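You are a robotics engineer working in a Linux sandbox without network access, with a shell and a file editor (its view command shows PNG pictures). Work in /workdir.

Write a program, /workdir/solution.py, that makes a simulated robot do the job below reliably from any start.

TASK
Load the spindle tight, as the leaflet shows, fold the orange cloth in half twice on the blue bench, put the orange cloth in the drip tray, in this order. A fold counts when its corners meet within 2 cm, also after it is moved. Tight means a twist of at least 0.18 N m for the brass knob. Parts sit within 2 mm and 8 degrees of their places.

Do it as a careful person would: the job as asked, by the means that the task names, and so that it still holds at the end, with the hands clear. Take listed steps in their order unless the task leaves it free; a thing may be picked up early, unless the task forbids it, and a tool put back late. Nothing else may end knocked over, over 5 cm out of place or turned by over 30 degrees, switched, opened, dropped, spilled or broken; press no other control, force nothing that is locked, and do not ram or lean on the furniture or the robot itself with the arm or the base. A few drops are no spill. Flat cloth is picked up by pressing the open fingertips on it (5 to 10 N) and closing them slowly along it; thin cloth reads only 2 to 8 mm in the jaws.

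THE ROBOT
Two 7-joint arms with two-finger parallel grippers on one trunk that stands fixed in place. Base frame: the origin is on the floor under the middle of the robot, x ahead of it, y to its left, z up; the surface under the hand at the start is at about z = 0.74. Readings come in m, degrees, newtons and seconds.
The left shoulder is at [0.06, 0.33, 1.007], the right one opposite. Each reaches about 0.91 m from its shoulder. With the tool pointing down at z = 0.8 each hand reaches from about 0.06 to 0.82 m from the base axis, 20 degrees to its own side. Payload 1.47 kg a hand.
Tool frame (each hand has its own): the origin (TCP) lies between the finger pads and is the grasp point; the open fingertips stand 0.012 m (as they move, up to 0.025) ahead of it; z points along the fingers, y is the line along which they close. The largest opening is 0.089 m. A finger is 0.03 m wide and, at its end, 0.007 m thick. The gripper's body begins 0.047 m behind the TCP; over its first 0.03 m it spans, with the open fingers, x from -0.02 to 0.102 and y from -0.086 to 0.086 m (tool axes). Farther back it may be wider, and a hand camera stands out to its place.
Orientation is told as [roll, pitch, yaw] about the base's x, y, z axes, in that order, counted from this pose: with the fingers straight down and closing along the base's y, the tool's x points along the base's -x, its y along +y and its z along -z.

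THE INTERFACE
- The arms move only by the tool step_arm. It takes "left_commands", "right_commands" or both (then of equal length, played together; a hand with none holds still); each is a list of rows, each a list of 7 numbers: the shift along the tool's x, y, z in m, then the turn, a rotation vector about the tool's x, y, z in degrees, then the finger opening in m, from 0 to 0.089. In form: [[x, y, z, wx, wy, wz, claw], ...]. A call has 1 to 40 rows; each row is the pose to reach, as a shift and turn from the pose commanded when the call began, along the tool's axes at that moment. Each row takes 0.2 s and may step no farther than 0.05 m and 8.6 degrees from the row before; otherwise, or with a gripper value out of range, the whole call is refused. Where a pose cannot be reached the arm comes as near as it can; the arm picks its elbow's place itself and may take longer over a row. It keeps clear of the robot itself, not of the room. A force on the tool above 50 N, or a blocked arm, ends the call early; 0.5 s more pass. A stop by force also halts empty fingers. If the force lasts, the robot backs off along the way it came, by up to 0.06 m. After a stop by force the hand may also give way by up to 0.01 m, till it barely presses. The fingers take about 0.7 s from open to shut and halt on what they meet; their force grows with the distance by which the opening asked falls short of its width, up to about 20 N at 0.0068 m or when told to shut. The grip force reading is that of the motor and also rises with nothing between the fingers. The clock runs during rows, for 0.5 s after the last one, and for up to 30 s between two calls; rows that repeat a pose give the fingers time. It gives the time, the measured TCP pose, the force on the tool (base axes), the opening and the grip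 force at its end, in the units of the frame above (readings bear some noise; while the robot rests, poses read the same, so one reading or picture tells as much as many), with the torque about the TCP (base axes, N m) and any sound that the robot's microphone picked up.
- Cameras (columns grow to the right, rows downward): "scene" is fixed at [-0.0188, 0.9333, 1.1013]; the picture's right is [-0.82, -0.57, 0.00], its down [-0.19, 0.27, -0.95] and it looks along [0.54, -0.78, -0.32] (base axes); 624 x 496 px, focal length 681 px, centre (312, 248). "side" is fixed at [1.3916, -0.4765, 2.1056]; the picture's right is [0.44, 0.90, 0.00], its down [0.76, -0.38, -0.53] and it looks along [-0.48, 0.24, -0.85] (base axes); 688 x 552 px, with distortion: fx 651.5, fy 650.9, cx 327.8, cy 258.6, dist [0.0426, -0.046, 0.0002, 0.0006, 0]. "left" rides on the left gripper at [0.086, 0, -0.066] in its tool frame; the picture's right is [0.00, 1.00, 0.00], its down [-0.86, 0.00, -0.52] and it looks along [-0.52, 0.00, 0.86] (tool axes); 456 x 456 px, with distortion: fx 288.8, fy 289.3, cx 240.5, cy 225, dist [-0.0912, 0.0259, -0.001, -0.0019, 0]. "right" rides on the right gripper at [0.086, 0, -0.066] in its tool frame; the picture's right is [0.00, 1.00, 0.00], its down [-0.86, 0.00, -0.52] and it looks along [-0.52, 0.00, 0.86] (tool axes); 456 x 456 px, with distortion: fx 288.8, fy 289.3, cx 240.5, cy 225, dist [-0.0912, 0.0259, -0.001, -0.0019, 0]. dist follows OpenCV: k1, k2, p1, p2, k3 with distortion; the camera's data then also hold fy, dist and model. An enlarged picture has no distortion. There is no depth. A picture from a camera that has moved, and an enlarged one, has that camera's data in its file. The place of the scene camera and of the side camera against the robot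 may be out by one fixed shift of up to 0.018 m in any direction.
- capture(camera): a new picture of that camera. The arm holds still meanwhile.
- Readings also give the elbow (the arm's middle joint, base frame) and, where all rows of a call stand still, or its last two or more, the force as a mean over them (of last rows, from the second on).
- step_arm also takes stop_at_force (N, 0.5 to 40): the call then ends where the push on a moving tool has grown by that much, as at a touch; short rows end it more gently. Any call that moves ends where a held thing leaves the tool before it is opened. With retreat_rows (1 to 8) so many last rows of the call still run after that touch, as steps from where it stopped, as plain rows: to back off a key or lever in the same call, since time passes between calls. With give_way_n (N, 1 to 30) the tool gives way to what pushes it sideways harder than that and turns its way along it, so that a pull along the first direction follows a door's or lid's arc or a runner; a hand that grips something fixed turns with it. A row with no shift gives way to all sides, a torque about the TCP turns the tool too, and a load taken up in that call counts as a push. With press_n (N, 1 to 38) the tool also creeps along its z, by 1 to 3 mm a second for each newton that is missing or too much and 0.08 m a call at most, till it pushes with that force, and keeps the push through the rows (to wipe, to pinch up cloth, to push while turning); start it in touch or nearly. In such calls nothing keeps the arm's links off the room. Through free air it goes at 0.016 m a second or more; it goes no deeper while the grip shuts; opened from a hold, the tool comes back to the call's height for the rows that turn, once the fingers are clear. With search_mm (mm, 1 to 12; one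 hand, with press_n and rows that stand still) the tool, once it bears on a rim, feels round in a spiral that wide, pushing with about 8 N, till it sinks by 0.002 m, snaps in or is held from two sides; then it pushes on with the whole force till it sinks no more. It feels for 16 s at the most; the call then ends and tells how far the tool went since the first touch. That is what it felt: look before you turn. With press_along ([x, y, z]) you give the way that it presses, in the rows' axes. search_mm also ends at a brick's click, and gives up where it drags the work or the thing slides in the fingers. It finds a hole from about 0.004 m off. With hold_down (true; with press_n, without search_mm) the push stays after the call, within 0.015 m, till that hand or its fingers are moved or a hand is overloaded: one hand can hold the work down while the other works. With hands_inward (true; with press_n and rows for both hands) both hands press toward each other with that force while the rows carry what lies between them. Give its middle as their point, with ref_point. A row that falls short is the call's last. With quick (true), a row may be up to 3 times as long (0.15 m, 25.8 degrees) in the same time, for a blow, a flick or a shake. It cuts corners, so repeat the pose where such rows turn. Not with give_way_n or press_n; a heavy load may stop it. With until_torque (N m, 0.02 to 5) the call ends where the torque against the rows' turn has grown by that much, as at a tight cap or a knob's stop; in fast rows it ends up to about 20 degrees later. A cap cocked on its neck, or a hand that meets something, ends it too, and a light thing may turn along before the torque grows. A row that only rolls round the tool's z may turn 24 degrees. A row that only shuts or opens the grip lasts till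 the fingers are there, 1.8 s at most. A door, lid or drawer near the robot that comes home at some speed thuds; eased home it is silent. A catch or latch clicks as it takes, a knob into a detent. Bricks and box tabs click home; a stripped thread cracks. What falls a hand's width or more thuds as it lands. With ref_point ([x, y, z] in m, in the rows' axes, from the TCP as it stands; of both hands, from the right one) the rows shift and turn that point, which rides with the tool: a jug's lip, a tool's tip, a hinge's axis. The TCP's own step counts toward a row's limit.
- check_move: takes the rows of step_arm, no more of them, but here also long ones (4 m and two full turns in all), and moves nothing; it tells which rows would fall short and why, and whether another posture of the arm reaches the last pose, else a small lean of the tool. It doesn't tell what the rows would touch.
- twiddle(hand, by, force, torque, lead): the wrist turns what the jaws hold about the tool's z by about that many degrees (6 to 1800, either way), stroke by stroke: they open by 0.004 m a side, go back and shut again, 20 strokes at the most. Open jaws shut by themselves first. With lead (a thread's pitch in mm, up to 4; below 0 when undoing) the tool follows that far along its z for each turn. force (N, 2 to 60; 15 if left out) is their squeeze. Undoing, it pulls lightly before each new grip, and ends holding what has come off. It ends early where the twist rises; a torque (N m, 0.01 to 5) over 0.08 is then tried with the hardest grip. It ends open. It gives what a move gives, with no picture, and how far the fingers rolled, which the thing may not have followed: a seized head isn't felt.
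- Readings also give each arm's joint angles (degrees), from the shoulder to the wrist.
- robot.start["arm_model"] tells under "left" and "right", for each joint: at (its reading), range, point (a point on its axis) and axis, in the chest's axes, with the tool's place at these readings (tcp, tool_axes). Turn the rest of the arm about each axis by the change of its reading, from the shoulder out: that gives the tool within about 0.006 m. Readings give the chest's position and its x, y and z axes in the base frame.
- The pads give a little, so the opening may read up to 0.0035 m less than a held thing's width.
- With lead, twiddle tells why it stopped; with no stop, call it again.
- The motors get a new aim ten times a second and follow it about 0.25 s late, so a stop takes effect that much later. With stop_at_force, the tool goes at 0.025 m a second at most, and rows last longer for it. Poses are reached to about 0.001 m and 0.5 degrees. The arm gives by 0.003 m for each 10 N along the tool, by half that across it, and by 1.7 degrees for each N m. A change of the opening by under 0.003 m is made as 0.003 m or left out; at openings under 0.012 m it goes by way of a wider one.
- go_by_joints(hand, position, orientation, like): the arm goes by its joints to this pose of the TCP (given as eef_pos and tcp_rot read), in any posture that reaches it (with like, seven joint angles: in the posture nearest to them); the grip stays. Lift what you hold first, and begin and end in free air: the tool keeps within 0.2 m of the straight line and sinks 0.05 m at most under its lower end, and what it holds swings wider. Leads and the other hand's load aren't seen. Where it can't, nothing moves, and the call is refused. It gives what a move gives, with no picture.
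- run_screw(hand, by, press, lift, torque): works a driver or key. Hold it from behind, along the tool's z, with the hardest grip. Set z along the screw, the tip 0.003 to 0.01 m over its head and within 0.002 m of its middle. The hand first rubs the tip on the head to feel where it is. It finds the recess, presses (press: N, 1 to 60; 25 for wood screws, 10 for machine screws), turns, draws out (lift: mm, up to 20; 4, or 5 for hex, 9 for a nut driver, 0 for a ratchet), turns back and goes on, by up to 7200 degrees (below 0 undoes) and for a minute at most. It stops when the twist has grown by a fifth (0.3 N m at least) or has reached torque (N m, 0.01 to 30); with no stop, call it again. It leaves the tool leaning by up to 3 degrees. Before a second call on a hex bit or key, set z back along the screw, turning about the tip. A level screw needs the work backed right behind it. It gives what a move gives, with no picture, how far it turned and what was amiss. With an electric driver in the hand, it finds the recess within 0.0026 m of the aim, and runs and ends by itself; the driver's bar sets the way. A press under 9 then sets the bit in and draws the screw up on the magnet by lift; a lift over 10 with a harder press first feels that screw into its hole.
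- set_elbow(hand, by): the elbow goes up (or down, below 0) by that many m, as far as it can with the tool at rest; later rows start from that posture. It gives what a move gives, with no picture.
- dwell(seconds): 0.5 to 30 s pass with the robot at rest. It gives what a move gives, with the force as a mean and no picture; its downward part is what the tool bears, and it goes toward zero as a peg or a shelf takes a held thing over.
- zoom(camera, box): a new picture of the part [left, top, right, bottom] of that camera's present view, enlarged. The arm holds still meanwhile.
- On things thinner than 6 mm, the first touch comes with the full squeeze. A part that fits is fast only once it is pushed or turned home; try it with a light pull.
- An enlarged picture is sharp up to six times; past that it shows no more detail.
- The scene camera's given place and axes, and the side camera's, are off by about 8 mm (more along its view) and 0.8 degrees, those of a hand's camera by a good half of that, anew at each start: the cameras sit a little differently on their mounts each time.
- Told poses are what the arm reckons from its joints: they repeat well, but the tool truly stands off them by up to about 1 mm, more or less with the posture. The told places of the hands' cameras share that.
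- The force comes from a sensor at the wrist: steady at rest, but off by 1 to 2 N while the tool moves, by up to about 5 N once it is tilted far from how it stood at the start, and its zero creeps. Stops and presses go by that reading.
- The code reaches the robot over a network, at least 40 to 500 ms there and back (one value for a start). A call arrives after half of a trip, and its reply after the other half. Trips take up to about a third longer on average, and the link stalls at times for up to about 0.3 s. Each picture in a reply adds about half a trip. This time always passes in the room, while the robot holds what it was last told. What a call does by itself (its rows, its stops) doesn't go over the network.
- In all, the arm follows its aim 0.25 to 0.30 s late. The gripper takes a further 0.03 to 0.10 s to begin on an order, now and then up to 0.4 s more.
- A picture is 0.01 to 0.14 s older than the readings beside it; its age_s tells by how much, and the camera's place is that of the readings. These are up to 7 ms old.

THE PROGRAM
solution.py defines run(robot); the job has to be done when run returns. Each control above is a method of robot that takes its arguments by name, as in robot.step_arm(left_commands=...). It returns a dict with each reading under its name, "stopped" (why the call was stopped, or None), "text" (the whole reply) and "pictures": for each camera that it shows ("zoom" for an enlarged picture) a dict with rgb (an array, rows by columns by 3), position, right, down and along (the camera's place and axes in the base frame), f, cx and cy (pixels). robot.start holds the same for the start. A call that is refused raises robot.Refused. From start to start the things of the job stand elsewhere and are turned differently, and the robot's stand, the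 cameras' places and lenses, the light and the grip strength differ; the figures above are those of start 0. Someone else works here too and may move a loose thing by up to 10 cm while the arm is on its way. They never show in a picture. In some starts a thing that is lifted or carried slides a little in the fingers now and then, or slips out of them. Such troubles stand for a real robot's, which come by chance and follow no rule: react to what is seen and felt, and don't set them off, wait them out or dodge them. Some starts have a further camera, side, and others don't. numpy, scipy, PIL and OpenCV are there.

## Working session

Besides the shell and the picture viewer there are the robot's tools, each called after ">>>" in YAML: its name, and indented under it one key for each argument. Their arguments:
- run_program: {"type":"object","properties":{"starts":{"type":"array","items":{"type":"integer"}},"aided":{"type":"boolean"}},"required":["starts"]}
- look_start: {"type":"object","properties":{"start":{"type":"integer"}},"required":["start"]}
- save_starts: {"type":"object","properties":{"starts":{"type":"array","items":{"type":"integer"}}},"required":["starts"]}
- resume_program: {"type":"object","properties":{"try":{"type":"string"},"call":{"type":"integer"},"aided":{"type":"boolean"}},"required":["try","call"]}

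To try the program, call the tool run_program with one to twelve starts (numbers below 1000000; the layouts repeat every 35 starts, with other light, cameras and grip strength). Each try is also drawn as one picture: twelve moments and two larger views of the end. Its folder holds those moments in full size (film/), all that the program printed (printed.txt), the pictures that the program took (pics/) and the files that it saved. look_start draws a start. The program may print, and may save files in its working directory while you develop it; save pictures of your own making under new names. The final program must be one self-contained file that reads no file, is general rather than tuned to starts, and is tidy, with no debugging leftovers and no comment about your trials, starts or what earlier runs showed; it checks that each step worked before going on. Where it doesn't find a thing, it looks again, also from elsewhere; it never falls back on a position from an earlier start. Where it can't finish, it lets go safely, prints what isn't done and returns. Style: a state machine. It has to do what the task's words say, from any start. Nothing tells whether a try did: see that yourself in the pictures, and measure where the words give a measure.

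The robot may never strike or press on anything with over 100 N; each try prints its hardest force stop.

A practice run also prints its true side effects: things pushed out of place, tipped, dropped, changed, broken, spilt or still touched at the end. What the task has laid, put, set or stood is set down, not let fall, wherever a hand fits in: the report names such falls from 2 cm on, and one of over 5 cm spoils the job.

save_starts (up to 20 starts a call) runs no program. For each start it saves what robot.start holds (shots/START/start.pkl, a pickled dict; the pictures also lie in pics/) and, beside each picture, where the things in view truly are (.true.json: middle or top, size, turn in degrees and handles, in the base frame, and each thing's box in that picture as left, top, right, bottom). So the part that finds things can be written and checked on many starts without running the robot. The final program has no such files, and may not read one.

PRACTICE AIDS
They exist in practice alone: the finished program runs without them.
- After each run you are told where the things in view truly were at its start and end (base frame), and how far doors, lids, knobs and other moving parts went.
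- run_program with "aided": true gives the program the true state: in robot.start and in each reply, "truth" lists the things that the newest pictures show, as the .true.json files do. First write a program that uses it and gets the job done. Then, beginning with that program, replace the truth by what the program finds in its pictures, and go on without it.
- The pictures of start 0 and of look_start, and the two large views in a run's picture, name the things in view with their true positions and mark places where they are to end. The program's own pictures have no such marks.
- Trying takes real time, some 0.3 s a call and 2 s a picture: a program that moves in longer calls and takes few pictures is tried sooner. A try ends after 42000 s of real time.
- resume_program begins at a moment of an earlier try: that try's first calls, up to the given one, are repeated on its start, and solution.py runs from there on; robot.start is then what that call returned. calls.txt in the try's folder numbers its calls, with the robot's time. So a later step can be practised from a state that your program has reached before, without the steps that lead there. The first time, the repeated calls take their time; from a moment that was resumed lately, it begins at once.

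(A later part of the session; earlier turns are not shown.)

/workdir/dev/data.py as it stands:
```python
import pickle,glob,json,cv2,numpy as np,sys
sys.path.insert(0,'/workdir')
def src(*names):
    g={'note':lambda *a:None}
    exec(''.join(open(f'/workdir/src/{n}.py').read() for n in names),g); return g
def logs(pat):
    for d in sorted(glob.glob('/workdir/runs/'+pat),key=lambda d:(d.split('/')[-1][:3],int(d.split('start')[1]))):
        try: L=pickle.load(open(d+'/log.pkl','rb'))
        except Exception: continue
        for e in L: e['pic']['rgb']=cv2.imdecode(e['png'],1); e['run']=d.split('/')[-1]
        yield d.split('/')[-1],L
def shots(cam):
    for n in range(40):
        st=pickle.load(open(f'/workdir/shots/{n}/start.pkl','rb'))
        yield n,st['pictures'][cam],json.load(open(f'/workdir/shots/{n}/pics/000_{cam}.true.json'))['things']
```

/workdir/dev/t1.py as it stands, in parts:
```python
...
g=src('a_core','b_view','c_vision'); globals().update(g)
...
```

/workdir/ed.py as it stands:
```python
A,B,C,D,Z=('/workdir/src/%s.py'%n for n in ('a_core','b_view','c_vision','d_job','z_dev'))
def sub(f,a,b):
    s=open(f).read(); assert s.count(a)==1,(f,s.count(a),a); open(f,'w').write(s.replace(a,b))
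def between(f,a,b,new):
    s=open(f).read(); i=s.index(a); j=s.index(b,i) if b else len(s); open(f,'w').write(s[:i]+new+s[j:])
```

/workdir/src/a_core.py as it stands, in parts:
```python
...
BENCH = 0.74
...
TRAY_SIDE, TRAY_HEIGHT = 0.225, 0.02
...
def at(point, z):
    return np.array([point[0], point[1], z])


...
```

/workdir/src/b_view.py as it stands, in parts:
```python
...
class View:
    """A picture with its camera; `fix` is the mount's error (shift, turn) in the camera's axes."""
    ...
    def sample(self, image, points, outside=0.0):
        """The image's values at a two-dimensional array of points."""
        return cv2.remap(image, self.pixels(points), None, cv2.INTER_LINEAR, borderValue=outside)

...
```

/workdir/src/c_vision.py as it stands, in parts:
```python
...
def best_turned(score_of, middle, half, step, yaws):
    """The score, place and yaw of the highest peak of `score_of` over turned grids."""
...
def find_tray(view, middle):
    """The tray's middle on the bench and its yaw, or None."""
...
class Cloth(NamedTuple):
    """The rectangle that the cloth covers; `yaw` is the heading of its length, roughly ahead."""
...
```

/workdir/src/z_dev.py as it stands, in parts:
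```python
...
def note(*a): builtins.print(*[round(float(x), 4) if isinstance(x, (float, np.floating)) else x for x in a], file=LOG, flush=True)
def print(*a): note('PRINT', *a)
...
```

```bash
cd /workdir && sed -n 1,400p src/d_job.py
```

```text
# ---------------------------------------------------------------------------------------------
# The job
# ---------------------------------------------------------------------------------------------

OUTLOOKS = (((0.56, 0.25), -31.0), ((0.36, 0.25), -12.0), ((0.62, 0.02), -31.0),
            ((0.52, 0.44), -22.0), ((0.36, -0.02), -12.0), ((0.56, -0.22), -31.0))
LOWEST_LEAN = -63.0
LOW_REACH = 0.46                    # a hand that leans so far gets no nearer to its shoulder


class Job:
    """A state machine: each state does one step, checks it and returns the next state."""

    def __init__(self, robot):
        self.arms = Arms(robot)
        self.eyes = Eyes(self.arms)
        self.calibrated = False
        self.views, self.loose, self.spindle, self.leaflet = [], [], None, None
        self.held, self.loaded, self.tight = None, 0, False
        self.cloth = Cloth(np.array([0.48, -0.07, BENCH]), 0.0, CLOTH_SIDE, CLOTH_SIDE)
        self.folds, self.stowed = 0, False

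    def run(self):
        state, failures, reached = self.wake, 0, None
        while state:
            progress = (self.loaded, self.tight, self.folds)
            failures, reached = failures * (progress == reached), progress
            try:
                state = state()
            except Trouble as trouble:
                print(f'{state.__name__}: {trouble}')
                failures += 1
                state = self.recover if failures < 6 else self.give_up

    def next_step(self):
        if not self.calibrated:
            return self.calibrate
        if self.held:
            return self.put_down
        if self.loaded < len(STACK):
            return self.feel_stack if STACK[self.loaded] in self.missing() else self.fetch
        return self.hold_base

    def recover(self):
        self.free_hands()
        return self.inspect_cloth if self.tight else self.survey

    def give_up(self):
        for step in (self.free_hands, lambda: self.held and self.put_down()):
            try:
                step()
            except Trouble as trouble:
                print(f'letting go: {trouble}')
        missing = [(self.tight, 'the spindle is not loaded tight'),
                   (self.folds == 2, 'the cloth is not folded twice'),
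                   (self.stowed, 'the cloth is not in the drip tray')]
        print('Not done: ' + '; '.join(text for done, text in missing if not done) + '.')

    # ----- moving about -----

    @property
    def stack_top(self):
        return BENCH + DISC.height + sum(kind.height for kind in STACK[:self.loaded])

    def stack_distance(self, points):
        posts, top = [(0.005, SHAFT_TIP)], BENCH
        for kind in (DISC, *STACK[:self.loaded]):
            top += kind.height
            posts.append((kind.radius, top))
        apart = np.hypot(*(points - self.spindle.place)[:, :2].T)
        return min(np.maximum(apart - radius, points[:, 2] - top).min() for radius, top in posts)

    def clearance(self, pose, but=None):
        """The least distance between the hand and the things round it."""
        points = pose.outline()
        posts = [(thing.place, thing.kind.radius + 0.004 * (not thing.stands), BENCH + thing.height)
                 for thing in self.loose if thing is not but]
        posts += [(shoulder, 0.07, 1.1) for shoulder in self.arms.shoulder.values()]
        gaps = [np.maximum(np.hypot(*(points - place)[:, :2].T) - radius, points[:, 2] - top).min()
                for place, radius, top in posts]
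        if self.spindle and self.spindle is not but:
            gaps.append(self.stack_distance(points))
        return min(gaps + ([self.leaflet.distance(points)] if self.leaflet else []))

    def within_reach(self, hand, pose):
        return self.arms.reaches(hand, pose) and self.arms.reaches(hand, self.above(pose))

    def choose(self, poses, but=None, room=0.02):
        """The left hand's pose with the most room; of equally good ones, the easiest to get to."""
        def merit(pose):
            return (min(self.clearance(pose, but), room) - 2e-4 * abs(pose.lean)
                    - 1e-5 * abs(pose.yaw - self.arms.aim[LEFT].yaw))

        best = max((self.arms.wound(LEFT, pose) for pose in poses if self.within_reach(LEFT, pose)),
                   key=merit, default=None)
        if best is None or self.clearance(best, but) < 0:
            raise Trouble('there is no room for the hand')
        return best

    @staticmethod
    def above(pose, height=TRAVEL):
        tips = pose.point + pose.axes[:, 2] * finger_reach(pose.width)
        return pose.moved(UP * max(0.0, height - tips[2]))

    def travel(self, hand, goal):
        """Lifts the hand clear of everything and takes it over its goal."""
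        height = TRAVEL + (0.012 if self.held or self.loaded == len(STACK) else 0.0)
        self.arms.go(hand, self.above(self.arms.aim[hand], height),
                     self.above(self.arms.wound(hand, goal), height))

    def park(self, hand):
        shoulder = self.arms.shoulder[hand]
        return Pose(shoulder + [0.26, 0.12 * np.sign(shoulder[1]), 0.05], 180.0, 0.0,
                    self.arms.aim[hand].width)

    def come_in_low(self, hand, pose):
        """Swings the hand into the posture that holds it nearly level, above and short of a pose."""
        high = pose.moved(UP * 0.2)
        room = np.linalg.norm((pose.point - self.arms.shoulder[hand])[:2]) - LOW_REACH
        self.arms.swing(hand, high.moved(direction(pose.yaw) * np.clip(room, 0.0, 0.15)), wrist=-55)

    def leave_low(self, hand):
        """Takes the load off a nearly level hand, draws it back and swings it upright."""
        arms = self.arms
        for _ in range(6):
            arms.move(hand, arms.aim[hand].moved(UP * 0.007), step=0.004, hold=2)
            if arms.lift_force(hand) < 2.5:
                break
        arms.take_reading(hand)
        pose, back = arms.aim[hand], direction(arms.aim[hand].yaw)
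        arms.go(hand, pose.moved(UP * 0.008), pose.moved(UP * 0.015 + back * 0.05), step=0.012)
        room = np.linalg.norm((pose.point - arms.shoulder[hand])[:2]) - LOW_REACH
        arms.go(hand, pose.moved(UP * 0.2 + back * np.clip(room, 0.0, 0.08)))
        arms.swing(hand, self.park(hand))

    def free_hands(self):
        """Lifts both hands into free air. A part stays in the fingers, anything else is let go."""
        arms = self.arms
        if self.held and not self.grips(self.held.width):
            self.held = None
        for hand in (LEFT, RIGHT):
            arms.take_reading(hand)
            if not (hand == LEFT and self.held):
                arms.grip(hand, min(arms.width(hand) + 0.016, 0.089))
            if arms.aim[hand].lean < -45:
                self.leave_low(hand)
            else:
                arms.move(hand, self.above(arms.aim[hand], TRAVEL + 0.012), step=0.02)
        self.travel(RIGHT, self.park(RIGHT))

    # ----- finding things -----

    def wake(self):
        for hand in (RIGHT, LEFT):
            self.arms.swing(hand, self.park(hand))
        return self.survey

    def overlook(self, hand, point, lean=-CAMERA_TILT):
        """A picture of the surroundings of a point, from high above it."""
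        yaw = self.arms.azimuth(hand, point) + 180
        sight = np.array([-np.sin(np.radians(CAMERA_TILT)), 0.0, np.cos(np.radians(CAMERA_TILT))])
        pose = Pose.placing(CAMERA_PLACE + 0.43 * sight, at(point, BENCH), yaw, lean,
                            self.arms.aim[hand].width if self.held else 0.089)
        for back in sorted(np.arange(-0.1, 0.3, 0.02), key=abs):
            if self.arms.reaches(hand, pose.moved(direction(yaw) * back)):
                self.travel(hand, pose.moved(direction(yaw) * back))
                return self.eyes.look(hand)
        raise Trouble('that place is out of sight')

    def missing(self):
        """The kinds of the parts that should lie loose on the bench and have not been seen."""
        kinds = list(STACK[self.loaded + bool(self.held):])
        for thing in self.loose:
            if thing.kind in kinds:
                kinds.remove(thing.kind)
        return kinds

    def is_new(self, view, spot):
        """Whether a spot is open to the eye and not taken by a known thing."""
        sight = view.sight_line(spot + UP * 0.01)
        return not (cdist(sight[:85], self.arms.aim[LEFT].outline()).min() < 0.009
                    or self.leaflet and self.leaflet.distance(sight) < 0.002
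                    or self.spindle and self.stack_distance(sight) < 0.002
                    or any(np.linalg.norm(thing.place - spot) < thing.kind.radius + 0.008
                           for thing in self.loose))

    def survey(self):
        """Looks the bench over, from further places for as long as something is missing."""
        known, self.views, self.loose, self.spindle = self.spindle, [], [], None
        for point, lean in OUTLOOKS:
            view = self.overlook(LEFT, point, lean)
            self.views.append(view)
            if len(self.views) == 1 or not self.leaflet:
                self.leaflet = find_leaflet(view, np.array([0.68, 0.23, BENCH])) or self.leaflet
            spots = find_spots(view, at(point, BENCH), 0.36)
            if known and not self.spindle:
                spots.insert(0, known.place)
            for spot in spots:
                if self.is_new(view, spot) and (self.missing() or not self.spindle):
                    thing = identify(self.eyes.close_up(LEFT, spot + UP * 0.01, 0.055), spot)
                    if thing and thing.kind is DISC:
                        self.spindle = thing
                        self.loose = [part for part in self.loose if self.stack_distance(
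                            view.sight_line(part.centre)) > 0]
                    elif thing and thing.kind in self.missing():
                        self.loose.append(thing)
            if self.spindle and self.leaflet and not self.missing():
                return self.next_step()
        if not (self.spindle and self.leaflet):
            raise Trouble('the spindle or its leaflet is nowhere to be seen')
        return self.next_step()

    def spot(self, thing, reach=0.012):
        """Looks closely at a thing and brings its place up to date."""
        view = self.eyes.close_up(LEFT, thing.centre, thing.kind.radius + reach + 0.015)
        found = (find_standing(view, thing.kind, thing.place, reach) if thing.axis[2]
                 else find_lying(view, [thing.kind], thing.place, reach))
        if not found or found.stands != thing.stands:
            raise Trouble(f'the {thing.kind.name} is not where it was')
        thing.place, thing.axis = found.place, found.axis
        return view

    def calibrate(self):
        """Finds how the left camera sits by taking it round a stator, high up and low down."""
        def poses(thing, height, stations):
            azimuth = self.arms.azimuth(LEFT, thing.place)
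            round_it = [Pose.tips(at(thing.place, height) + direction(azimuth + 90) * aside,
                                  azimuth + turn, 0.0, 0.03) for turn, aside in stations]
            return [pose for pose in round_it if self.within_reach(LEFT, pose)
                    and min(self.clearance(pose), self.clearance(self.above(pose))) > 0.02]

        def rounds(thing):
            return (poses(thing, TRAVEL, ((70, 0.0), (180, -0.06), (180, 0.06), (290, 0.0))),
                    poses(thing, BENCH + 0.055, ((290, 0.0), (180, 0.0), (70, 0.0))))

        stators = [thing for thing in self.loose if thing.kind in (LARGE, MEDIUM, SMALL) and thing.stands]
        stator = max(stators, default=None, key=lambda thing: sum(map(len, rounds(thing))) - abs(
            np.linalg.norm(thing.place - self.arms.shoulder[LEFT]) - 0.52))
        if not stator or len(rounds(stator)[0]) < 3:
            raise Trouble('no stator stands free enough to set the camera by')
        sightings = []
        for which in (0, 1):
            for pose in rounds(stator)[which]:
                self.travel(LEFT, pose)
                self.arms.go(LEFT, self.arms.wound(LEFT, pose), hold=2)
                sightings.append((self.spot(stator, 0.025), stator.place + UP * stator.height))
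            stator.place = self.eyes.calibrate(LEFT, sightings)
        self.calibrated = True
        return self.survey

    # ----- loading the spindle -----

    def grips(self, width):
        return abs(self.arms.width(LEFT) - width) < 0.003

    def check_hold(self):
        if not self.grips(self.held.width):
            raise Trouble(f'the {self.held.kind.name} has left the fingers')

    def foot(self):
        return self.arms.point(LEFT) + self.arms.axes(LEFT) @ self.held.foot

    def grasps(self, part, by_ends):
        """The poses that grip a part, with the fingers still open round it."""
        kind, yaws = part.kind, np.arange(0.0, 360.0, 10.0)
        width = kind.height if by_ends else 2 * kind.radius
        reach = finger_reach(width)
        if part.stands:
            # Leaning lets the shaft pass beside the palm while the stack is low.
            leans = [0.0] if kind is KNOB else [22.0] if self.stack_top < SHAFT_TIP - 0.07 else [0.0, 22.0]
            return [Pose.placing([0.0, 0.0, reach],
                                 part.place + UP * (0.011 if kind is KNOB else 0.0068 if lean else 0.003),
                                 yaw, lean, width + 0.016) for yaw, lean in product(yaws, leans)]
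        if by_ends:
            return [Pose.placing([offset, 0.0, reach - 0.005], part.centre, heading(part.axis) + turn,
                                 0.0, width + 0.016) for offset, turn in product((-0.013, 0.013), (90, 270))]
        if kind is KNOB:
            head = at(part.place + part.axis * KNOB_NECK_HEIGHT / 2, BENCH + kind.radius)
            return [Pose.placing([-0.003, 0.0, reach - 0.005], head, yaw, 18.0, width + 0.02)
                    for yaw in (yaws if part.axis[2] else [heading(part.axis) + 180])]
        return [Pose.placing([-0.007, 0.0, reach - 0.005], part.centre, heading(part.axis) + turn,
                             0.0, width + 0.02) for turn in (0, 180)]

    def fetch(self):
        """Picks up the next part. One that has fallen over is to be stood up, or first moved clear."""
        arms, kind = self.arms, STACK[self.loaded]
        options = [thing for thing in self.loose if thing.kind is kind]
        if not options:
            raise Trouble(f'the {kind.name} is nowhere to be seen')
        part = min(options, key=lambda thing: (thing.stands, np.linalg.norm(thing.place - self.spindle.place)))
        by_ends = not part.axis[2] and not any(self.within_reach(LEFT, pose) and self.clearance(pose, part) > 0.004
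                                               for pose in self.grasps(part, False))
        width = kind.height if by_ends else 2 * kind.radius
        grasp = self.choose(self.grasps(part, by_ends), but=part)
        self.travel(LEFT, grasp)
        for height in (0.025, 0.01):
            self.spot(part)
            grasp = min((arms.wound(LEFT, pose) for pose in self.grasps(part, by_ends)),
                        key=lambda pose: abs(pose.yaw - grasp.yaw) + abs(pose.lean - grasp.lean)
                        + np.linalg.norm(pose.point - grasp.point))
            arms.settle(LEFT, self.above(grasp, BENCH + part.height + height))
        if not self.seize(part, grasp, width):
            raise Trouble(f'the fingers missed the {kind.name}')
        self.loose.remove(part)
        return self.lift_off

    def seize(self, part, grasp, width):
        """Goes down round a part and shuts the fingers; tells whether they hold it."""
        arms, kind = self.arms, part.kind
        if arms.move(LEFT, grasp, stop_at_force=6):
            raise Trouble('the fingers met something')
        arms.grip(LEFT, width - 0.008 if kind is not KNOB else width - 0.012)
        if self.grips(width):
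            foot, lean = part.place, grasp.lean
            if not part.stands and width == 2 * kind.radius:
                foot, lean = part.centre + direction(grasp.yaw) * kind.height / 2, lean - 90
            self.held = Hold(kind, width, arms.axes(LEFT).T @ (foot - arms.point(LEFT)) * [1, 0, 1],
                             lean, part.stands)
        return bool(self.held)

    def lift_off(self):
        self.arms.go(LEFT, self.above(self.arms.aim[LEFT], TRAVEL + 0.012), step=0.025)
        self.check_hold()
        if not self.held.upright:
            return self.put_down
        return self.hold_base if self.held.kind is KNOB else self.thread

    def carrying(self, place, height, yaw=None):
        """The pose that has the held part's foot at this height over a place."""
        aim = self.arms.aim[LEFT]
        return Pose.placing(self.held.foot, at(place, height), aim.yaw if yaw is None else yaw,
                            max(self.held.lean, LOWEST_LEAN), aim.width)

    def put_down(self):
        """Stands the held part on a free patch of the bench."""
        arms, poses = self.arms, []
        for place in grid(np.array([0.56, 0.25, BENCH]), 0.22, 0.02).reshape(-1, 3):
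            patch = grid(place, 0.045, 0.005)
            if (any(view.sample(view.bench, patch).mean() > 0.97 for view in self.views)
                    and np.linalg.norm(place - self.spindle.place) > 0.11
                    and LOW_REACH + 0.04 < np.linalg.norm((place - arms.shoulder[LEFT])[:2]) < 0.62):
                poses.append(self.carrying(place, BENCH, arms.azimuth(LEFT, place) + 180))
        pose = self.choose(poses, room=0.05)
        if pose.lean < -45:
            self.travel(LEFT, self.park(LEFT))
            self.come_in_low(LEFT, pose)
        self.travel(LEFT, pose)
        arms.go(LEFT, pose.moved(UP * 0.025), step=0.025, hold=1)
        if not arms.move(LEFT, pose.moved(-UP * 0.012), stop_at_force=2.5):
            raise Trouble('the part did not touch down')
        self.check_hold()
        arms.grip(LEFT, self.held.width + 0.02)
        self.held = None
        return self.recover

    def line_up(self, yaw):
        """Brings the held part just over the tip of the shaft."""
        self.travel(LEFT, self.carrying(self.spindle.place, SHAFT_TIP, yaw))
        self.arms.settle(LEFT, self.carrying(self.spindle.place, SHAFT_TIP + 0.015))
        self.spot(self.spindle)

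    def lower_to(self, height):
        """Lowers the held part straight down; tells whether it touched something."""
        touched = self.arms.move(LEFT, self.arms.aim[LEFT].moved(UP * (height - self.foot()[2])),
                                 stop_at_force=3.5)
        self.check_hold()
        return bool(touched)

    def feel_for_hole(self):
        aim = self.arms.aim[LEFT]
        self.arms.move(LEFT, aim, hold=3, press_n=5, search_mm=4, press_along=(aim.axes.T @ -UP).tolist())
        self.check_hold()

    def slide_down_shaft(self):
        self.arms.settle(LEFT, self.carrying(self.spindle.place, SHAFT_TIP + 0.005))
        height = np.inf
        for _ in range(6):
            if not self.lower_to(self.stack_top - 0.008):
                raise Trouble('the part found no seat')
            if self.foot()[2] < self.stack_top + 0.009:
                return
            if self.foot()[2] > height - 0.002:
                self.feel_for_hole()
            height = self.foot()[2]
        raise Trouble('the part does not go down the shaft')

    def thread(self):
        seat = self.choose([self.carrying(self.spindle.place, self.stack_top, yaw)
                            for yaw in np.arange(0.0, 360.0, 10.0)], but=self.spindle)
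        self.line_up(seat.yaw)
        self.slide_down_shaft()
        return self.release

    def release(self):
        """Leaves the part on its seat and checks that the spindle stands there."""
        arms, seat = self.arms, at(self.foot(), BENCH)
        arms.grip(LEFT, self.held.width + 0.012)
        self.held, self.loaded, self.spindle.place = None, self.loaded + 1, seat.copy()
```

```bash
cd /workdir && sed -n 400,660p src/d_job.py; cat src/s_pinch.py; cat show.py
```

```text
        self.held, self.loaded, self.spindle.place = None, self.loaded + 1, seat.copy()
        arms.go(LEFT, self.above(arms.aim[LEFT]), step=0.025)
        self.spot(self.spindle, 0.03)
        if np.linalg.norm(self.spindle.place - seat) > 0.008:
            self.loaded -= 1
            raise Trouble('the part stands beside the shaft')
        return self.fetch

    def feel_stack(self):
        """A part that is missing from the bench may have fallen onto the shaft."""
        arms, kind = self.arms, STACK[self.loaded]
        part = Thing(kind, self.spindle.place)
        part.place[2] = SHAFT_TIP - 0.002 if kind is KNOB else self.stack_top
        grasp = self.choose(self.grasps(part, False), but=self.spindle)
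        self.travel(LEFT, grasp)
        self.spot(self.spindle)
        if self.seize(part, grasp.moved(at(self.spindle.place - part.place, 0.0)), 2 * kind.radius):
            return self.release if kind is not KNOB else self.lift_off
        self.free_hands()
        return self.fetch

    def hold_base(self):
        """The right hand's fingertips press on the foot of the spindle, either side of the stack."""
        arms = self.arms
        azimuth = arms.azimuth(RIGHT, self.spindle.place)
        self.travel(LEFT, self.choose([Pose.tips(at(self.spindle.place, TRAVEL), azimuth + turn, 0.0,
                                                 arms.aim[LEFT].width) for turn in (150, 180, 210)]))
        self.spot(self.spindle)
        ahead = direction(azimuth)
        hold = Pose.placing([-0.015, 0.0, finger_reach(0.054)],
                            at(self.spindle.place, BENCH + DISC.height) - ahead * 0.016,
                            azimuth + 180, LOWEST_LEAN - 1, 0.054)
        self.come_in_low(RIGHT, hold)
        arms.settle(RIGHT, hold.moved(UP * 0.008 - ahead * 0.07))
        self.spot(self.spindle, 0.003)
        if arms.move(RIGHT, hold.moved(UP * 0.008), stop_at_force=4):
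            raise Trouble('the right hand met the stack')
        arms.move(RIGHT, hold.moved(-UP * 0.006), stop_at_force=3)
        if abs(arms.point(RIGHT)[2] - hold.point[2]) > 0.004:
            raise Trouble('the right hand missed the foot of the spindle')
        arms.move(RIGHT, arms.aim[RIGHT], hold=8, press_n=20, hold_down=True,
                  press_along=(hold.axes.T @ -UP).tolist())
        if arms.lift_force(RIGHT) < 12:
            raise Trouble('the right hand does not hold the spindle down')
        return self.start_knob if self.held else self.screw_down

    def resists_pull(self, free):
        """Whether the knob stays on the shaft under a light pull."""
        arms, start, height = self.arms, self.arms.aim[LEFT], self.foot()[2]
        for rise in np.arange(0.003, 0.012, 0.002):
            arms.move(LEFT, start.moved(UP * rise), hold=2)
            self.check_hold()
            if self.foot()[2] > height + 0.003:
                return False
            if arms.lift_force(LEFT) < free - 3.5:
                arms.move(LEFT, start.moved(UP * 0.001))
                return True
        return False

    def start_knob(self):
        arms = self.arms
        for attempt in range(3):
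            self.line_up(arms.azimuth(RIGHT, self.spindle.place) + 180)
            wound_up = arms.azimuth(LEFT, self.spindle.place) + 340
            for height in (0.015, 0.005):
                arms.settle(LEFT, self.carrying(self.spindle.place, SHAFT_TIP + height, wound_up))
            free = arms.lift_force(LEFT)
            if not self.lower_to(SHAFT_TIP - 0.01):
                raise Trouble('the knob missed the shaft')
            if attempt:
                self.feel_for_hole()
            for _ in range(2):
                arms.move(LEFT, arms.aim[LEFT]._replace(yaw=arms.aim[LEFT].yaw - 150), press_n=4)
                self.check_hold()
            if self.resists_pull(free):
                self.spindle.place = at(self.foot(), BENCH)
                self.held, self.loaded = None, len(STACK)
                arms.grip(LEFT, 0.04)
                return self.screw_down
        raise Trouble('the knob does not take the thread')

    def twiddle(self, angle, torque, force):
        """Turns the knob in; tells whether the twist rose to `torque`."""
        arms, place = self.arms, self.spindle.place
        arms.go(LEFT, Pose.placing([0.0, 0.0, finger_reach(2 * KNOB.radius)], at(place, SHAFT_TIP + 0.006),
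                                   arms.azimuth(LEFT, place) + 280, 0.0, 0.04))
        reply = arms.call('twiddle', hand=LEFT, by=angle, torque=torque, force=force, lead=THREAD_PITCH_MM)
        arms.take_reading(LEFT)
        return 'rose to the torque' in (reply['stopped'] or '')

    def screw_down(self):
        arms = self.arms
        if not (any(self.twiddle(1000, 0.1, 15) for _ in range(4))
                and any(self.twiddle(120, 0.21, 60) for _ in range(2))):
            raise Trouble('the knob does not come tight')
        self.twiddle(120, 0.3, 60)
        top = Pose.tips(at(self.spindle.place, self.stack_top), arms.aim[LEFT].yaw, 0.0, 0.006)
        arms.go(LEFT, top.opened(0.04).moved(UP * 0.018), top.moved(UP * 0.012), hold=3)
        arms.move(LEFT, top.moved(-UP * 0.005), stop_at_force=2.5)
        note('knob top', arms.point(LEFT)[2] - top.point[2])
        if arms.point(LEFT)[2] > top.point[2] + 0.0035:
            raise Trouble('the knob is stuck short of the stack')
        self.tight = True
        arms.go(LEFT, self.above(arms.aim[LEFT], TRAVEL + 0.03))
        self.leave_low(RIGHT)
        self.spot(self.spindle)
        return self.inspect_cloth

    # ----- folding the cloth -----

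    def inspect_cloth(self):
        """Looks at the cloth and tells from its outline how far the folding has got."""
        stages = (((1, 1), self.fold_once), ((0.5, 1), self.fold_again), ((0.5, 0.5), self.stow))
        for lean in (-CAMERA_TILT, -22.0, -12.0):
            near = self.cloth.middle
            view = self.overlook(LEFT, near - 0.05 * direction(self.arms.azimuth(LEFT, near)), lean)
            cloth = find_cloth(view, near, 0.002 * 2 ** self.folds)
            tag(view, 'cloth', cloth=cloth and tuple(cloth))
            if cloth:
                self.cloth, self.views = cloth, [view]
                for folds, (shares, step) in enumerate(stages):
                    if cloth.measures(*shares) and np.linalg.norm(cloth.middle - near) < 0.08:
                        self.folds = folds
                        return step
        raise Trouble('the cloth does not lie squarely')

    def pinch(self, poses, press, least, shift=np.zeros(3)):
        """Presses the open fingers on the cloth and shuts them slowly along it."""
        arms = self.arms
        for hand, pose in poses.items():
            self.travel(hand, pose)
        arms.sweep({hand: [pose.moved(UP * 0.03)] for hand, pose in poses.items()})
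        for hand in poses:
            if cloth_has_moved(self.views[0], self.eyes.look(hand), 0.006 if hand == LEFT else 0.015):
                raise Trouble('the cloth is not where it was')
        arms.sweep({hand: [pose.moved(UP * 0.012)] for hand, pose in poses.items()})
        arms.play({hand: [arms.aim[hand]] for hand in poses}, hold=6, press_n=press)
        if arms.play({hand: [arms.aim[hand].moved(shift).opened(0.0)] for hand in poses},
                     ramp=12, hold=2, press_n=press):
            arms.play({hand: [arms.aim[hand].opened(0.0)] for hand in poses}, hold=2)
        note('pinch', [arms.width(hand) for hand in poses])
        if min(arms.width(hand) for hand in poses) < least:
            arms.play({hand: [arms.aim[hand].moved(-shift).opened(pose.width)] for hand, pose in poses.items()},
                      ramp=8, hold=2, press_n=press)
            raise Trouble('the fingers did not catch the cloth')

    def drape(self, grips, way, stations, width=0.0, **options):
        """Takes the hands through (distance along `way`, height) stations, counted from `grips`."""
        self.arms.sweep({hand: [pose.moved(way * far + UP * high).opened(width) for far, high in stations]
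                         for hand, pose in grips.items()}, **options)

    def fold_once(self):
        """Lifts the cloth by its middle line, so that it hangs double, and lays it down that way."""
        arms, cloth = self.arms, self.cloth
        sides = {LEFT: 1, RIGHT: -1}
        grips = {hand: arms.wound(hand, Pose.tips(cloth.middle + cloth.left * side * (cloth.width / 2 - 0.018),
                                                  cloth.yaw + 90 * side, 0.0, 0.04))
                 for hand, side in sides.items()}
        self.pinch(grips, 7, 0.0012)
        way, crease = -cloth.ahead, np.clip(cloth.middle[0] - 0.41, 0.03, 0.13)
        grips = {hand: grips[hand].moved(way * crease + cloth.left * side * 0.002) for hand, side in sides.items()}
        self.drape(grips, way, [(-crease, 0.156)], step=0.02)
        self.drape(grips, way, [(-0.178, 0.158)], step=0.02, hold=2)
        self.drape(grips, way, [(-0.035, 0.02), (0.0, 0.008)], step=0.015)
        self.drape(grips, way, [(0.01, 0.008), (0.03, 0.011)], width=0.02, ramp=3)
        arms.sweep({hand: [self.above(arms.aim[hand].opened(0.03))] for hand in grips})
        self.travel(RIGHT, self.park(RIGHT))
        self.cloth = cloth._replace(middle=cloth.middle + way * (crease - 0.05))
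        return self.inspect_cloth

    def fold_again(self):
        """The same across the strip. The far hand pinches at the open edge to catch both layers."""
        def feasibility(plan):
            poses = [(hand, pose.moved(way * far + UP * high)) for hand, pose in plan[0].items()
                     for far, high in ((0.0, 0.0), (plan[1] - 0.14, 0.16), (plan[1] + 0.075, 0.15))]
            return sum(arms.reaches(hand, pose) and self.clearance(pose) > 0.01 for hand, pose in poses)

        arms, cloth, way = self.arms, self.cloth, -self.cloth.left
        edge = cloth.middle + cloth.ahead * (cloth.length / 2 - 0.004)
        poses = (Pose.tips(edge - cloth.ahead * 0.143, cloth.yaw, 18.0, 0.04),
                 Pose.tips(edge, cloth.yaw + 180, 18.0, 0.04))
        roles = [{hand: arms.wound(hand, pose) for hand, pose in zip(hands, poses)}
                 for hands in ((LEFT, RIGHT), (RIGHT, LEFT))]
        grips, shift = max(product(roles, (0.0, 0.03, 0.06)), key=feasibility)
        note('plan', list(grips), shift, feasibility((grips, shift)))
        self.pinch(grips, 5, 0.003)
        self.drape(grips, way, [(0.0, 0.16)], step=0.02)
        grips = {hand: pose.moved(way * shift) for hand, pose in grips.items()}
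        self.drape(grips, way, [(-0.14, 0.16)], step=0.02, hold=3)
        self.drape(grips, way, [(-0.12, 0.135), (-0.066, 0.12), (-0.006, 0.06), (0.035, 0.015)], step=0.012)
        self.drape(grips, way, [(0.035, 0.015)], width=0.022, hold=1)
        self.drape(grips, way, [(0.065, 0.025), (0.075, 0.15)], width=0.022, step=0.015)
        self.travel(RIGHT, self.park(RIGHT))
        self.cloth = cloth._replace(middle=cloth.middle + way * (shift - 0.025))
        return self.inspect_cloth

    def see_tray(self):
        near = np.array([0.5, -0.42, BENCH])
        for lean in (-CAMERA_TILT, -22.0, -12.0):
            view = self.overlook(RIGHT, near - [0.04, 0.0, 0.0], lean)
            tray = find_tray(view, near)
            tag(view, 'tray', tray=tray)
            if tray and np.linalg.norm(tray[0] - near) < 0.12:
                return tray
            near = tray[0] if tray else near
        raise Trouble('the drip tray is nowhere to be seen')

    def stow(self):
        """Draws the folded cloth by its crease over the tray's rim."""
        arms, cloth = self.arms, self.cloth
        self.travel(LEFT, self.park(LEFT))
        centre, turn = self.see_tray()
        left, yaw = cloth.left, cloth.yaw + 180
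        start = cloth.middle - left * (cloth.width / 2 - 0.03)
        self.pinch({RIGHT: arms.wound(RIGHT, Pose.tips(start - left * 0.02, yaw, 0.0, 0.04))}, 4, 0.003, left * 0.02)
        way = direction(turn - 90)
        end = centre + way * 0.05
        pull = 0.4 * np.linalg.norm(end - start)
        knots = np.array([start, start - left * pull * 0.5, end - way * pull * 1.3, end])
        path = []
        for t in np.linspace(0, 1, 12):
            point = np.array([(1 - t) ** 3, 3 * (1 - t) ** 2 * t, 3 * (1 - t) * t * t, t ** 3]) @ knots
            path.append(arms.wound(RIGHT, Pose.tips(at(point, BENCH + min(0.05, 0.026 + t * 0.6)),
                                                    yaw + (turn + 180 - yaw) * min(1, 1.5 * t), 0.0, 0.0)))
        arms.go(RIGHT, *path, step=0.015)
        down = Pose.tips(at(end + way * 0.01, BENCH + 0.02), path[-1].yaw, 0.0, 0.0)
        arms.go(RIGHT, down, step=0.01)
        arms.grip(RIGHT, 0.03)
        arms.go(RIGHT, down.opened(0.03).moved(way * 0.02 + UP * 0.02))
        self.cloth = cloth._replace(middle=centre)
        return self.inspect_tray

    def inspect_tray(self):
        near = self.cloth.middle
        view = self.overlook(RIGHT, near - 0.04 * direction(self.arms.azimuth(RIGHT, near)))
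        tray, cloth = find_tray(view, near), find_cloth(view, near, 0.012)
        tag(view, 'cloth', cloth=cloth and tuple(cloth), tray=tray)
        if not (tray and cloth):
            raise Trouble('the cloth is not to be seen in the tray')
        self.cloth = cloth
        corners = np.array([cloth.middle + cloth.ahead * cloth.length * a + cloth.left * cloth.width * b
                            for a, b in product((-0.5, 0.5), repeat=2)])
        sides = np.array([direction(tray[1]), direction(tray[1] + 90)])
        note('in tray', np.abs((corners - tray[0]) @ sides.T).max())
        if np.abs((corners - tray[0]) @ sides.T).max() > TRAY_SIDE / 2:
            raise Trouble('the cloth hangs over the rim of the tray')
        self.stowed = True
        if not cloth.measures(0.5, 0.5):
            self.folds = 0
            return self.give_up
        print('The spindle is loaded tight and the folded cloth lies in the drip tray.')
        return None


def run(robot):
    Job(robot).run()
def START(job):
    state = job.wake; arms = job.arms
    while state.__name__ != 'fetch': state = state()
    job.tight = True; job.loaded = 7
    job.inspect_cloth(); y = job.cloth.middle[1]
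    d = 0.0 if y < -0.14 else 0.003 if y < -0.11 else 0.0 if y < -0.09 else 0.005 if y < -0.075 else 0.003
    note('d', d); job.cloth = job.cloth._replace(middle=job.cloth.middle + job.cloth.ahead * d)
    job.fold_once(); job.inspect_cloth(); cloth = job.cloth; job.travel(LEFT, job.park(LEFT)); out = []
    for y, off in ((0, -4), (-0.05, -8), (0.05, 0), (-0.025, -2), (0.025, -6), (0.0, -12), (0.05, -4), (-0.05, 2), (0.0, -6), (0.025, -2)):
        pose = arms.wound(RIGHT, Pose.tips(cloth.middle + cloth.ahead * (cloth.length / 2 + off / 1000) + cloth.left * y, cloth.yaw + 180, 18.0, 0.04))
        if not out: job.travel(RIGHT, pose)
        arms.go(RIGHT, pose.moved(UP * 0.025), pose.moved(UP * 0.012))
        arms.move(RIGHT, arms.aim[RIGHT], hold=6, press_n=5)
        arms.move(RIGHT, arms.aim[RIGHT].opened(0.0), ramp=12, hold=2, press_n=5)
        out.append((off, round(arms.width(RIGHT) * 1000, 1)))
        arms.move(RIGHT, arms.aim[RIGHT].opened(0.04), ramp=8, hold=2, press_n=5)
        arms.go(RIGHT, pose.moved(UP * 0.025))
        if len(out) in (1, 3, 10): job.eyes.look(RIGHT)
    note(out); job.travel(RIGHT, job.park(RIGHT)); job.inspect_cloth()
import sys,pickle,cv2,numpy as np,glob
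def load(d): return pickle.load(open(d+'/log.pkl','rb'))
def img(e): return cv2.imdecode(e['png'],1)[...,::-1].copy()
def mont(ims,cols,S,name='v.png'):
    ims=[cv2.resize(i,(S,int(S*i.shape[0]/i.shape[1])),interpolation=cv2.INTER_AREA) for i in ims]; H=max(i.shape[0] for i in ims)
    ims=[np.vstack([i,np.zeros((H-i.shape[0],S,3),np.uint8)]) for i in ims]
    while len(ims)%cols: ims.append(ims[0]*0)
    cv2.imwrite(name,np.vstack([np.hstack(ims[i:i+cols]) for i in range(0,len(ims),cols)]))
if __name__=='__main__':
    ims=[]
    for d in sorted(glob.glob('runs/'+sys.argv[1])):
        L=load(d)
        for e in eval(sys.argv[2]):
            i=img(e); cv2.putText(i,f"{d.split('start')[1]}:{e['n']}",(4,26),0,0.9,(0,255,255),2); ims.append(i)
    mont(ims,int(sys.argv[3]),int(sys.argv[4]))
```

```bash
cd /workdir && tail -n 32 runs/036_start3/dbg.txt | cut -c1-170; echo; ./tr 036_start13 268 282; python3 show.py '036_start3' '[e for e in L if e.get("tag")=="tray"][:3]' 3 400
```

```text
[274] inspect_cloth 563.3
cloth [ 0.46  -0.108] yaw 3 size [150.2, 151.4] own [[73, 73], [67, 69], [71, 58], [71, 69]] near 12 far 15
[276] stow 567.5
tray [ 0.354 -0.1  ] -45.0 err [-172.4, 345.3] -36
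PRINT stow: the drip tray is nowhere to be seen
[283] recover 580.8
[288] inspect_cloth 589.1
cloth [ 0.46  -0.108] yaw 5 size [149.5, 152.7] own [[76, 71], [69, 67], [73, 56], [73, 67]] near 12 far 15
[290] stow 593.3
tray [ 0.357 -0.105] 42.0 err [-168.8, 340.5] -39
PRINT stow: the drip tray is nowhere to be seen
[297] recover 605.7
[302] inspect_cloth 613.8
cloth [ 0.46  -0.108] yaw 4 size [149.4, 151.4] own [[74, 72], [68, 69], [72, 57], [72, 68]] near 12 far 15
[304] stow 617.2
tray [ 0.358 -0.1  ] 43.5 err [-168.3, 344.9] -38
PRINT stow: the drip tray is nowhere to be seen
[311] recover 628.7
[316] inspect_cloth 636.2
cloth [ 0.46  -0.108] yaw 4 size [149.4, 151.5] own [[74, 72], [68, 68], [72, 57], [72, 68]] near 12 far 15
[318] stow 639.6
tray [ 0.359 -0.107] 40.5 err [-167.3, 338.3] -40
PRINT stow: the drip tray is nowhere to be seen
[325] recover 650.8
[330] inspect_cloth 657.3
cloth [ 0.46  -0.108] yaw 5 size [149.6, 152.2] own [[75, 71], [69, 68], [73, 56], [73, 67]] near 12 far 15
[332] stow 660.9
tray [ 0.357 -0.105] 42.0 err [-168.8, 340.5] -39
PRINT stow: the drip tray is nowhere to be seen
[339] give_up 673.6
PRINT Not done: the cloth is not in the drip tray.
seats [-0.5, -0.1, -0.9, -1.7, -0.5, -0.6] spot errs [0.7, 1.4] time 681.8 pics 87

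268 553.0  l 4  [0.425,0.2147,0.91] [-0.2,0.3,75.6] [-0.6,0.5,-0.7] 0.0304 0.0 [16,-13,1,140,1,52,-88] 
268 553.0  r 4  [0.3593,-0.0419,0.9104] [0.1,0.3,-104.5] [0.2,-0.3,0.5] 0.0304 0.1 [30,-7,14,134,2,52,-33] 
269 556.3  r 12  [0.3175,-0.4513,1.0523] [-0.2,0.1,-179.8] [0.3,-0.2,0.4] 0.0304 0.0 [-4,-40,-15,136,-10,83,-14] 
270 559.5  l 12  [0.3947,0.1161,1.0641] [0.0,31.2,147.3] [-0.3,0.7,-0.3] 0.0888 0.1 [12,-41,18,147,20,43,-15] 
272 564.6  r 20  [0.3822,-0.0096,0.943] [0.1,-14.8,-43.8] [1.0,-0.8,-0.1] 0.0403 0.1 [39,-1,12,122,-17,61,-76] 
273 565.5  r 4  [0.3822,-0.0099,0.9429] [0.2,-14.8,-43.9] [1.0,-0.7,-0.2] 0.0403 0.1 [39,-1,12,122,-17,60,-76] 
274 566.4  l 1  [0.3948,0.1164,1.0644] [-0.1,31.2,147.2] [-0.1,0.8,-0.4] 0.0888 0.1 [12,-41,17,146,20,43,-15] 
275 567.3  l 1  [0.3948,0.1164,1.0644] [-0.1,31.2,147.2] [-0.2,0.8,-0.5] 0.0888 0.0 [12,-41,17,146,20,43,-15] 
276 570.6  r 1  [0.3824,-0.0095,0.9428] [-0.1,-14.9,-44.0] [1.3,-0.4,-0.3] 0.0564 0.1 [144,-14,-87,121,-32,66,-65] 
277 571.5  r 1  [0.3824,-0.0095,0.9428] [-0.1,-14.9,-44.0] [0.9,-0.5,-0.3] 0.0564 0.1 [144,-14,-87,121,-32,66,-65] 
278 576.3  r 20  [0.3196,-0.4497,1.0587] [0.0,-0.2,-180.0] [0.2,-0.4,0.1] 0.0564 0.1 [47,-61,-41,132,-35,100,17] 
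279 577.5  l 2  [0.3888,0.1157,1.0688] [-0.1,31.2,146.8] [-0.3,0.7,-0.3] 0.0888 0.1 [12,-42,17,146,20,45,-15] 
281 582.4  r 20  [0.3843,-0.0085,0.9481] [-0.2,-15.2,-43.8] [1.2,-0.5,-0.3] 0.0403 0.0 [143,-10,-88,120,-28,66,-68] 
282 583.3  r 4  [0.384,-0.0083,0.9474] [-0.1,-15.1,-43.9] [1.2,-0.4,-0.5] 0.0403 0.1 [143,-10,-88,120,-28,65,-68] 
```

View /workdir/v.png

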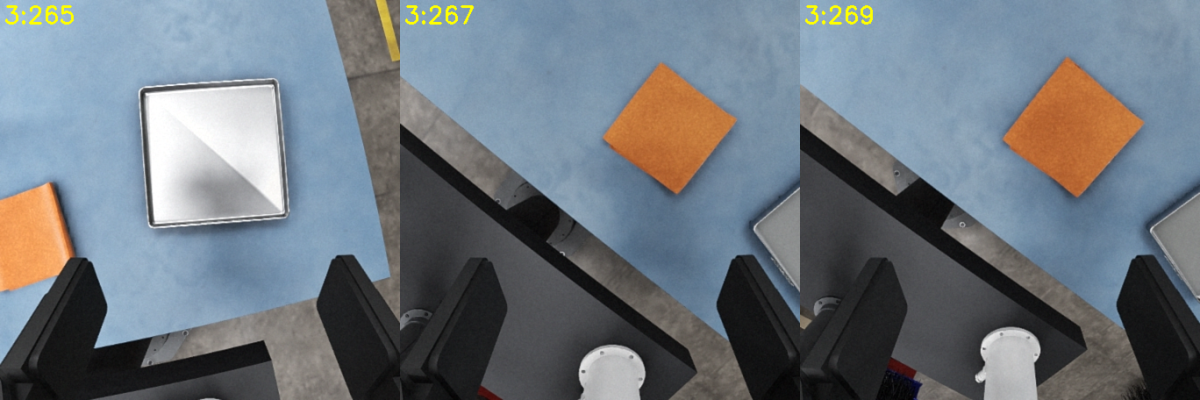

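```bash
cd /workdir && cat dev/t1.py | head -30; ls runs | tail -40 | tr '\n' ' '; sed -n 1,30p dev/t6.py
```

```text
import sys,time; sys.path.insert(0,'/workdir/dev')
from data import *
g=src('a_core','b_view','c_vision'); globals().update(g)
np.set_printoptions(precision=1,suppress=True,linewidth=220)
NAMES = {'dipping spindle': DISC, 'white spacer': SPACER, 'large stator': LARGE, 'medium stator': MEDIUM, 'small stator': SMALL, 'brass knob': KNOB}
K={k.name:k for k in KINDS}
if __name__=='__main__':
  for name,L in logs(sys.argv[1]):
    for e in L:
        v=View(e['pic'],np.zeros(6)); t0=time.time()
        if e['state']=='survey' and e['kind_of']=='capture':
            lf=find_leaflet(v,np.array([.68,.23,BENCH])); T=[t for t in e['truth'] if t['name']=='leaflet']; t1=time.time()
            s=''
            if lf and T: n=direction(T[0]['yaw']+90); d=lf.place-(at(T[0]['centre'],BENCH)-n*0.0965); s=f"leaf err {d@n*1000:.0f} {d@np.cross(UP,n)*1000:.0f} yaw {(lf.yaw-T[0]['yaw']-90+180)%360-180:.0f}"
            elif lf: s='leaf?'
            sp=find_spots(v,np.array([.5,.2,BENCH]),0.4); T=[t for t in e['truth'] if t['name'] in NAMES]
            d=np.array([[np.linalg.norm((p-t['centre'])[:2]) for t in T] for p in sp])
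            print(name,e['n'],s,len(sp),'maxerr',round(d.min(0)[d.min(0)<0.02].max()*1000),'missed',[(t['name'],t['centre'][:2]) for t,x in zip(T,d.min(0)) if x>0.02],'extra',[tuple(np.round(p[:2],2).tolist()) for p,x in zip(sp,d.min(1)) if x>0.02],round(t1-t0,1),round(time.time()-t1,1))
027_start0 028_start0 029_start0 030_start0 030_start3 031_start0 031_start1 031_start14 031_start25 031_start3 031_start5 032_start0 032_start12 032_start14 032_start17 032_start2 032_start21 032_start7 032_start9 033_start0 033_start1 033_start2 034_start0 034_start1 034_start2 034_start3 034_start4 034_start5 035_start0 035_start1 035_start2 035_start30 035_start34 035_start6 036_start0 036_start13 036_start3 036_start4 036_start5 036_start6 from t1 import *
class R: start=pickle.load(open('/workdir/shots/0/start.pkl','rb'))
arms=Arms(R); rows=[]
for n in range(35):
    T=[t for f in glob.glob(f'/workdir/shots/{n}/pics/000_*.true.json') for t in json.load(open(f))['things'] if t['name']=='orange cloth'][0]
    C=np.array(T['own_corners']); m=at(C.mean(0),BENCH); yaw=(heading(C[2]+C[3]-C[0]-C[1])+45)%90-45; a,l=direction(yaw),direction(yaw+90)
    crease=np.clip(0.41-m[0],-0.13,-0.03); s=m+a*(crease+0.05); out=''
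    for near,far in ((LEFT,RIGHT),(RIGHT,LEFT)):
        for shift in (0.07,0.04,0.01,-0.02):
            ok=all(arms.reaches(h,Pose.tips(at(s+a*x+l*(shift-d),BENCH+z),yaw+t,18.,0.)) for h,x,t in ((near,-.073,0),(far,.07,180)) for d,z in ((shift,0),(shift,.16),(-.1,.16),(.075,.015),(.115,.15)))
            out+='x' if ok else '.'
        out+=' '
    rows.append((round(m[1],3),round(s[0],3),round(yaw),n,out))
for r in sorted(rows): print(*r,end=' | ')
```

```bash
cd /workdir && python3 - <<'E'
from ed import *
between(C,"def find_tray(","class Cloth(",'''def find_tray(view, middle):
    """Looks for a square of the tray's size with bench all round it; returns its middle and yaw."""
    step = 0.003
    inner, gap, outer = (2 * round((TRAY_SIDE + more) / step / 2) + 1 for more in (-0.004, 0.008, 0.04))

    def score_of(points):
        bench = view.sample(view.bench, points)
        round_it = (cv2.boxFilter(bench, -1, (outer, outer), normalize=False)
                    - cv2.boxFilter(bench, -1, (gap, gap), normalize=False)) / (outer ** 2 - gap ** 2)
        return cv2.blur(view.sample(1 - view.bench, points), (inner, inner)) ** 3 * round_it

    score, place, yaw = best_turned(score_of, at(middle, BENCH + TRAY_HEIGHT), 0.33, step,
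                                    np.arange(-45.0, 45.0, 1.5))
    note('tray score', score)
    return (at(place, BENCH), yaw) if score > 0.5 else None


''')
E
cat dev/data.py; cat > dev/t9.py <<'E'
from t1 import *
import t1
for pat in sys.argv[1:]:
  for name,L in logs(pat):
    k=0
    for e in L:
        if e['state'] in ('stow','inspect_tray') and e['kind_of']=='capture' and 'tray' in e and k<4:
            k+=1
            v=View(e['pic'],np.zeros(6)); S=[]; g['note']=lambda *a:S.append(a[1])
            T=[t for t in e['truth'] if t['name']=='drip tray']
            r=find_tray(v,np.array([.5,-.42,BENCH]))
            print(name,e['n'],round(float(S[0]),2),r and T and (np.round((r[0]-T[0]['centre'])[:2]*1000),round((r[1]-T[0]['yaw']+45)%90-45)),end=' | ')
E
cd dev && python3 t9.py '03[346]*'
```

```text
import pickle,glob,json,cv2,numpy as np,sys
sys.path.insert(0,'/workdir')
def src(*names):
    g={'note':lambda *a:None}
    exec(''.join(open(f'/workdir/src/{n}.py').read() for n in names),g); return g
def logs(pat):
    for d in sorted(glob.glob('/workdir/runs/'+pat),key=lambda d:(d.split('/')[-1][:3],int(d.split('start')[1]))):
        try: L=pickle.load(open(d+'/log.pkl','rb'))
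        except Exception: continue
        for e in L: e['pic']['rgb']=cv2.imdecode(e['png'],1); e['run']=d.split('/')[-1]
        yield d.split('/')[-1],L
def shots(cam):
    for n in range(40):
        st=pickle.load(open(f'/workdir/shots/{n}/start.pkl','rb'))
        yield n,st['pictures'][cam],json.load(open(f'/workdir/shots/{n}/pics/000_{cam}.true.json'))['things']Traceback (most recent call last):
  File "/workdir/dev/t9.py", line 12, in <module>
    print(name,e['n'],round(float(S[0]),2),r and T and (np.round((r[0]-T[0]['centre'])[:2]*1000),round((r[1]-T[0]['yaw']+45)%90-45)),end=' | ')
                                                                       ~~~~^^^^^^^^^^
KeyError: 'centre'
```

```bash
cd /workdir/dev && sed -i "s/if t\['name'\]=='drip tray'\]/if t['name']=='drip tray' and 'centre' in t]/" t9.py && python3 t9.py '03[346]*'
```

```text
034_start1 292 0.98 (array([2., 4.]), 0) | 034_start1 311 0.98 (array([2., 4.]), 0) | 034_start1 327 0.98 (array([2., 4.]), 0) | 034_start1 343 0.98 (array([2., 4.]), 0) | 034_start2 255 0.91 (array([-4.,  4.]), 1) | 034_start2 257 0.95 (array([-2.,  4.]), 0) | 034_start2 269 0.92 (array([-2.,  4.]), 0) | 036_start0 330 0.95 (array([-3.,  2.]), 0) | 036_start0 347 0.95 (array([-3.,  2.]), 0) | 036_start0 364 0.94 (array([-3.,  2.]), 0) | 036_start0 376 0.95 (array([-3.,  2.]), 0) | 036_start3 265 0.98 (array([4., 2.]), 0) | 036_start3 267 0.55 [] | 036_start3 269 0.56 [] | 036_start3 279 0.98 (array([1., 3.]), 0) | 036_start4 281 0.94 (array([ 6., -3.]), -1) | 036_start4 283 1.0 (array([ 6., -6.]), 0) | 036_start4 295 1.0 (array([ 6., -6.]), 0) | 036_start5 262 0.92 (array([1., 2.]), 0) | 036_start5 274 0.99 (array([-2.,  1.]), -1) | 036_start6 304 0.94 (array([2., 3.]), -1) | 036_start6 316 0.95 (array([2., 6.]), -1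) | 
```

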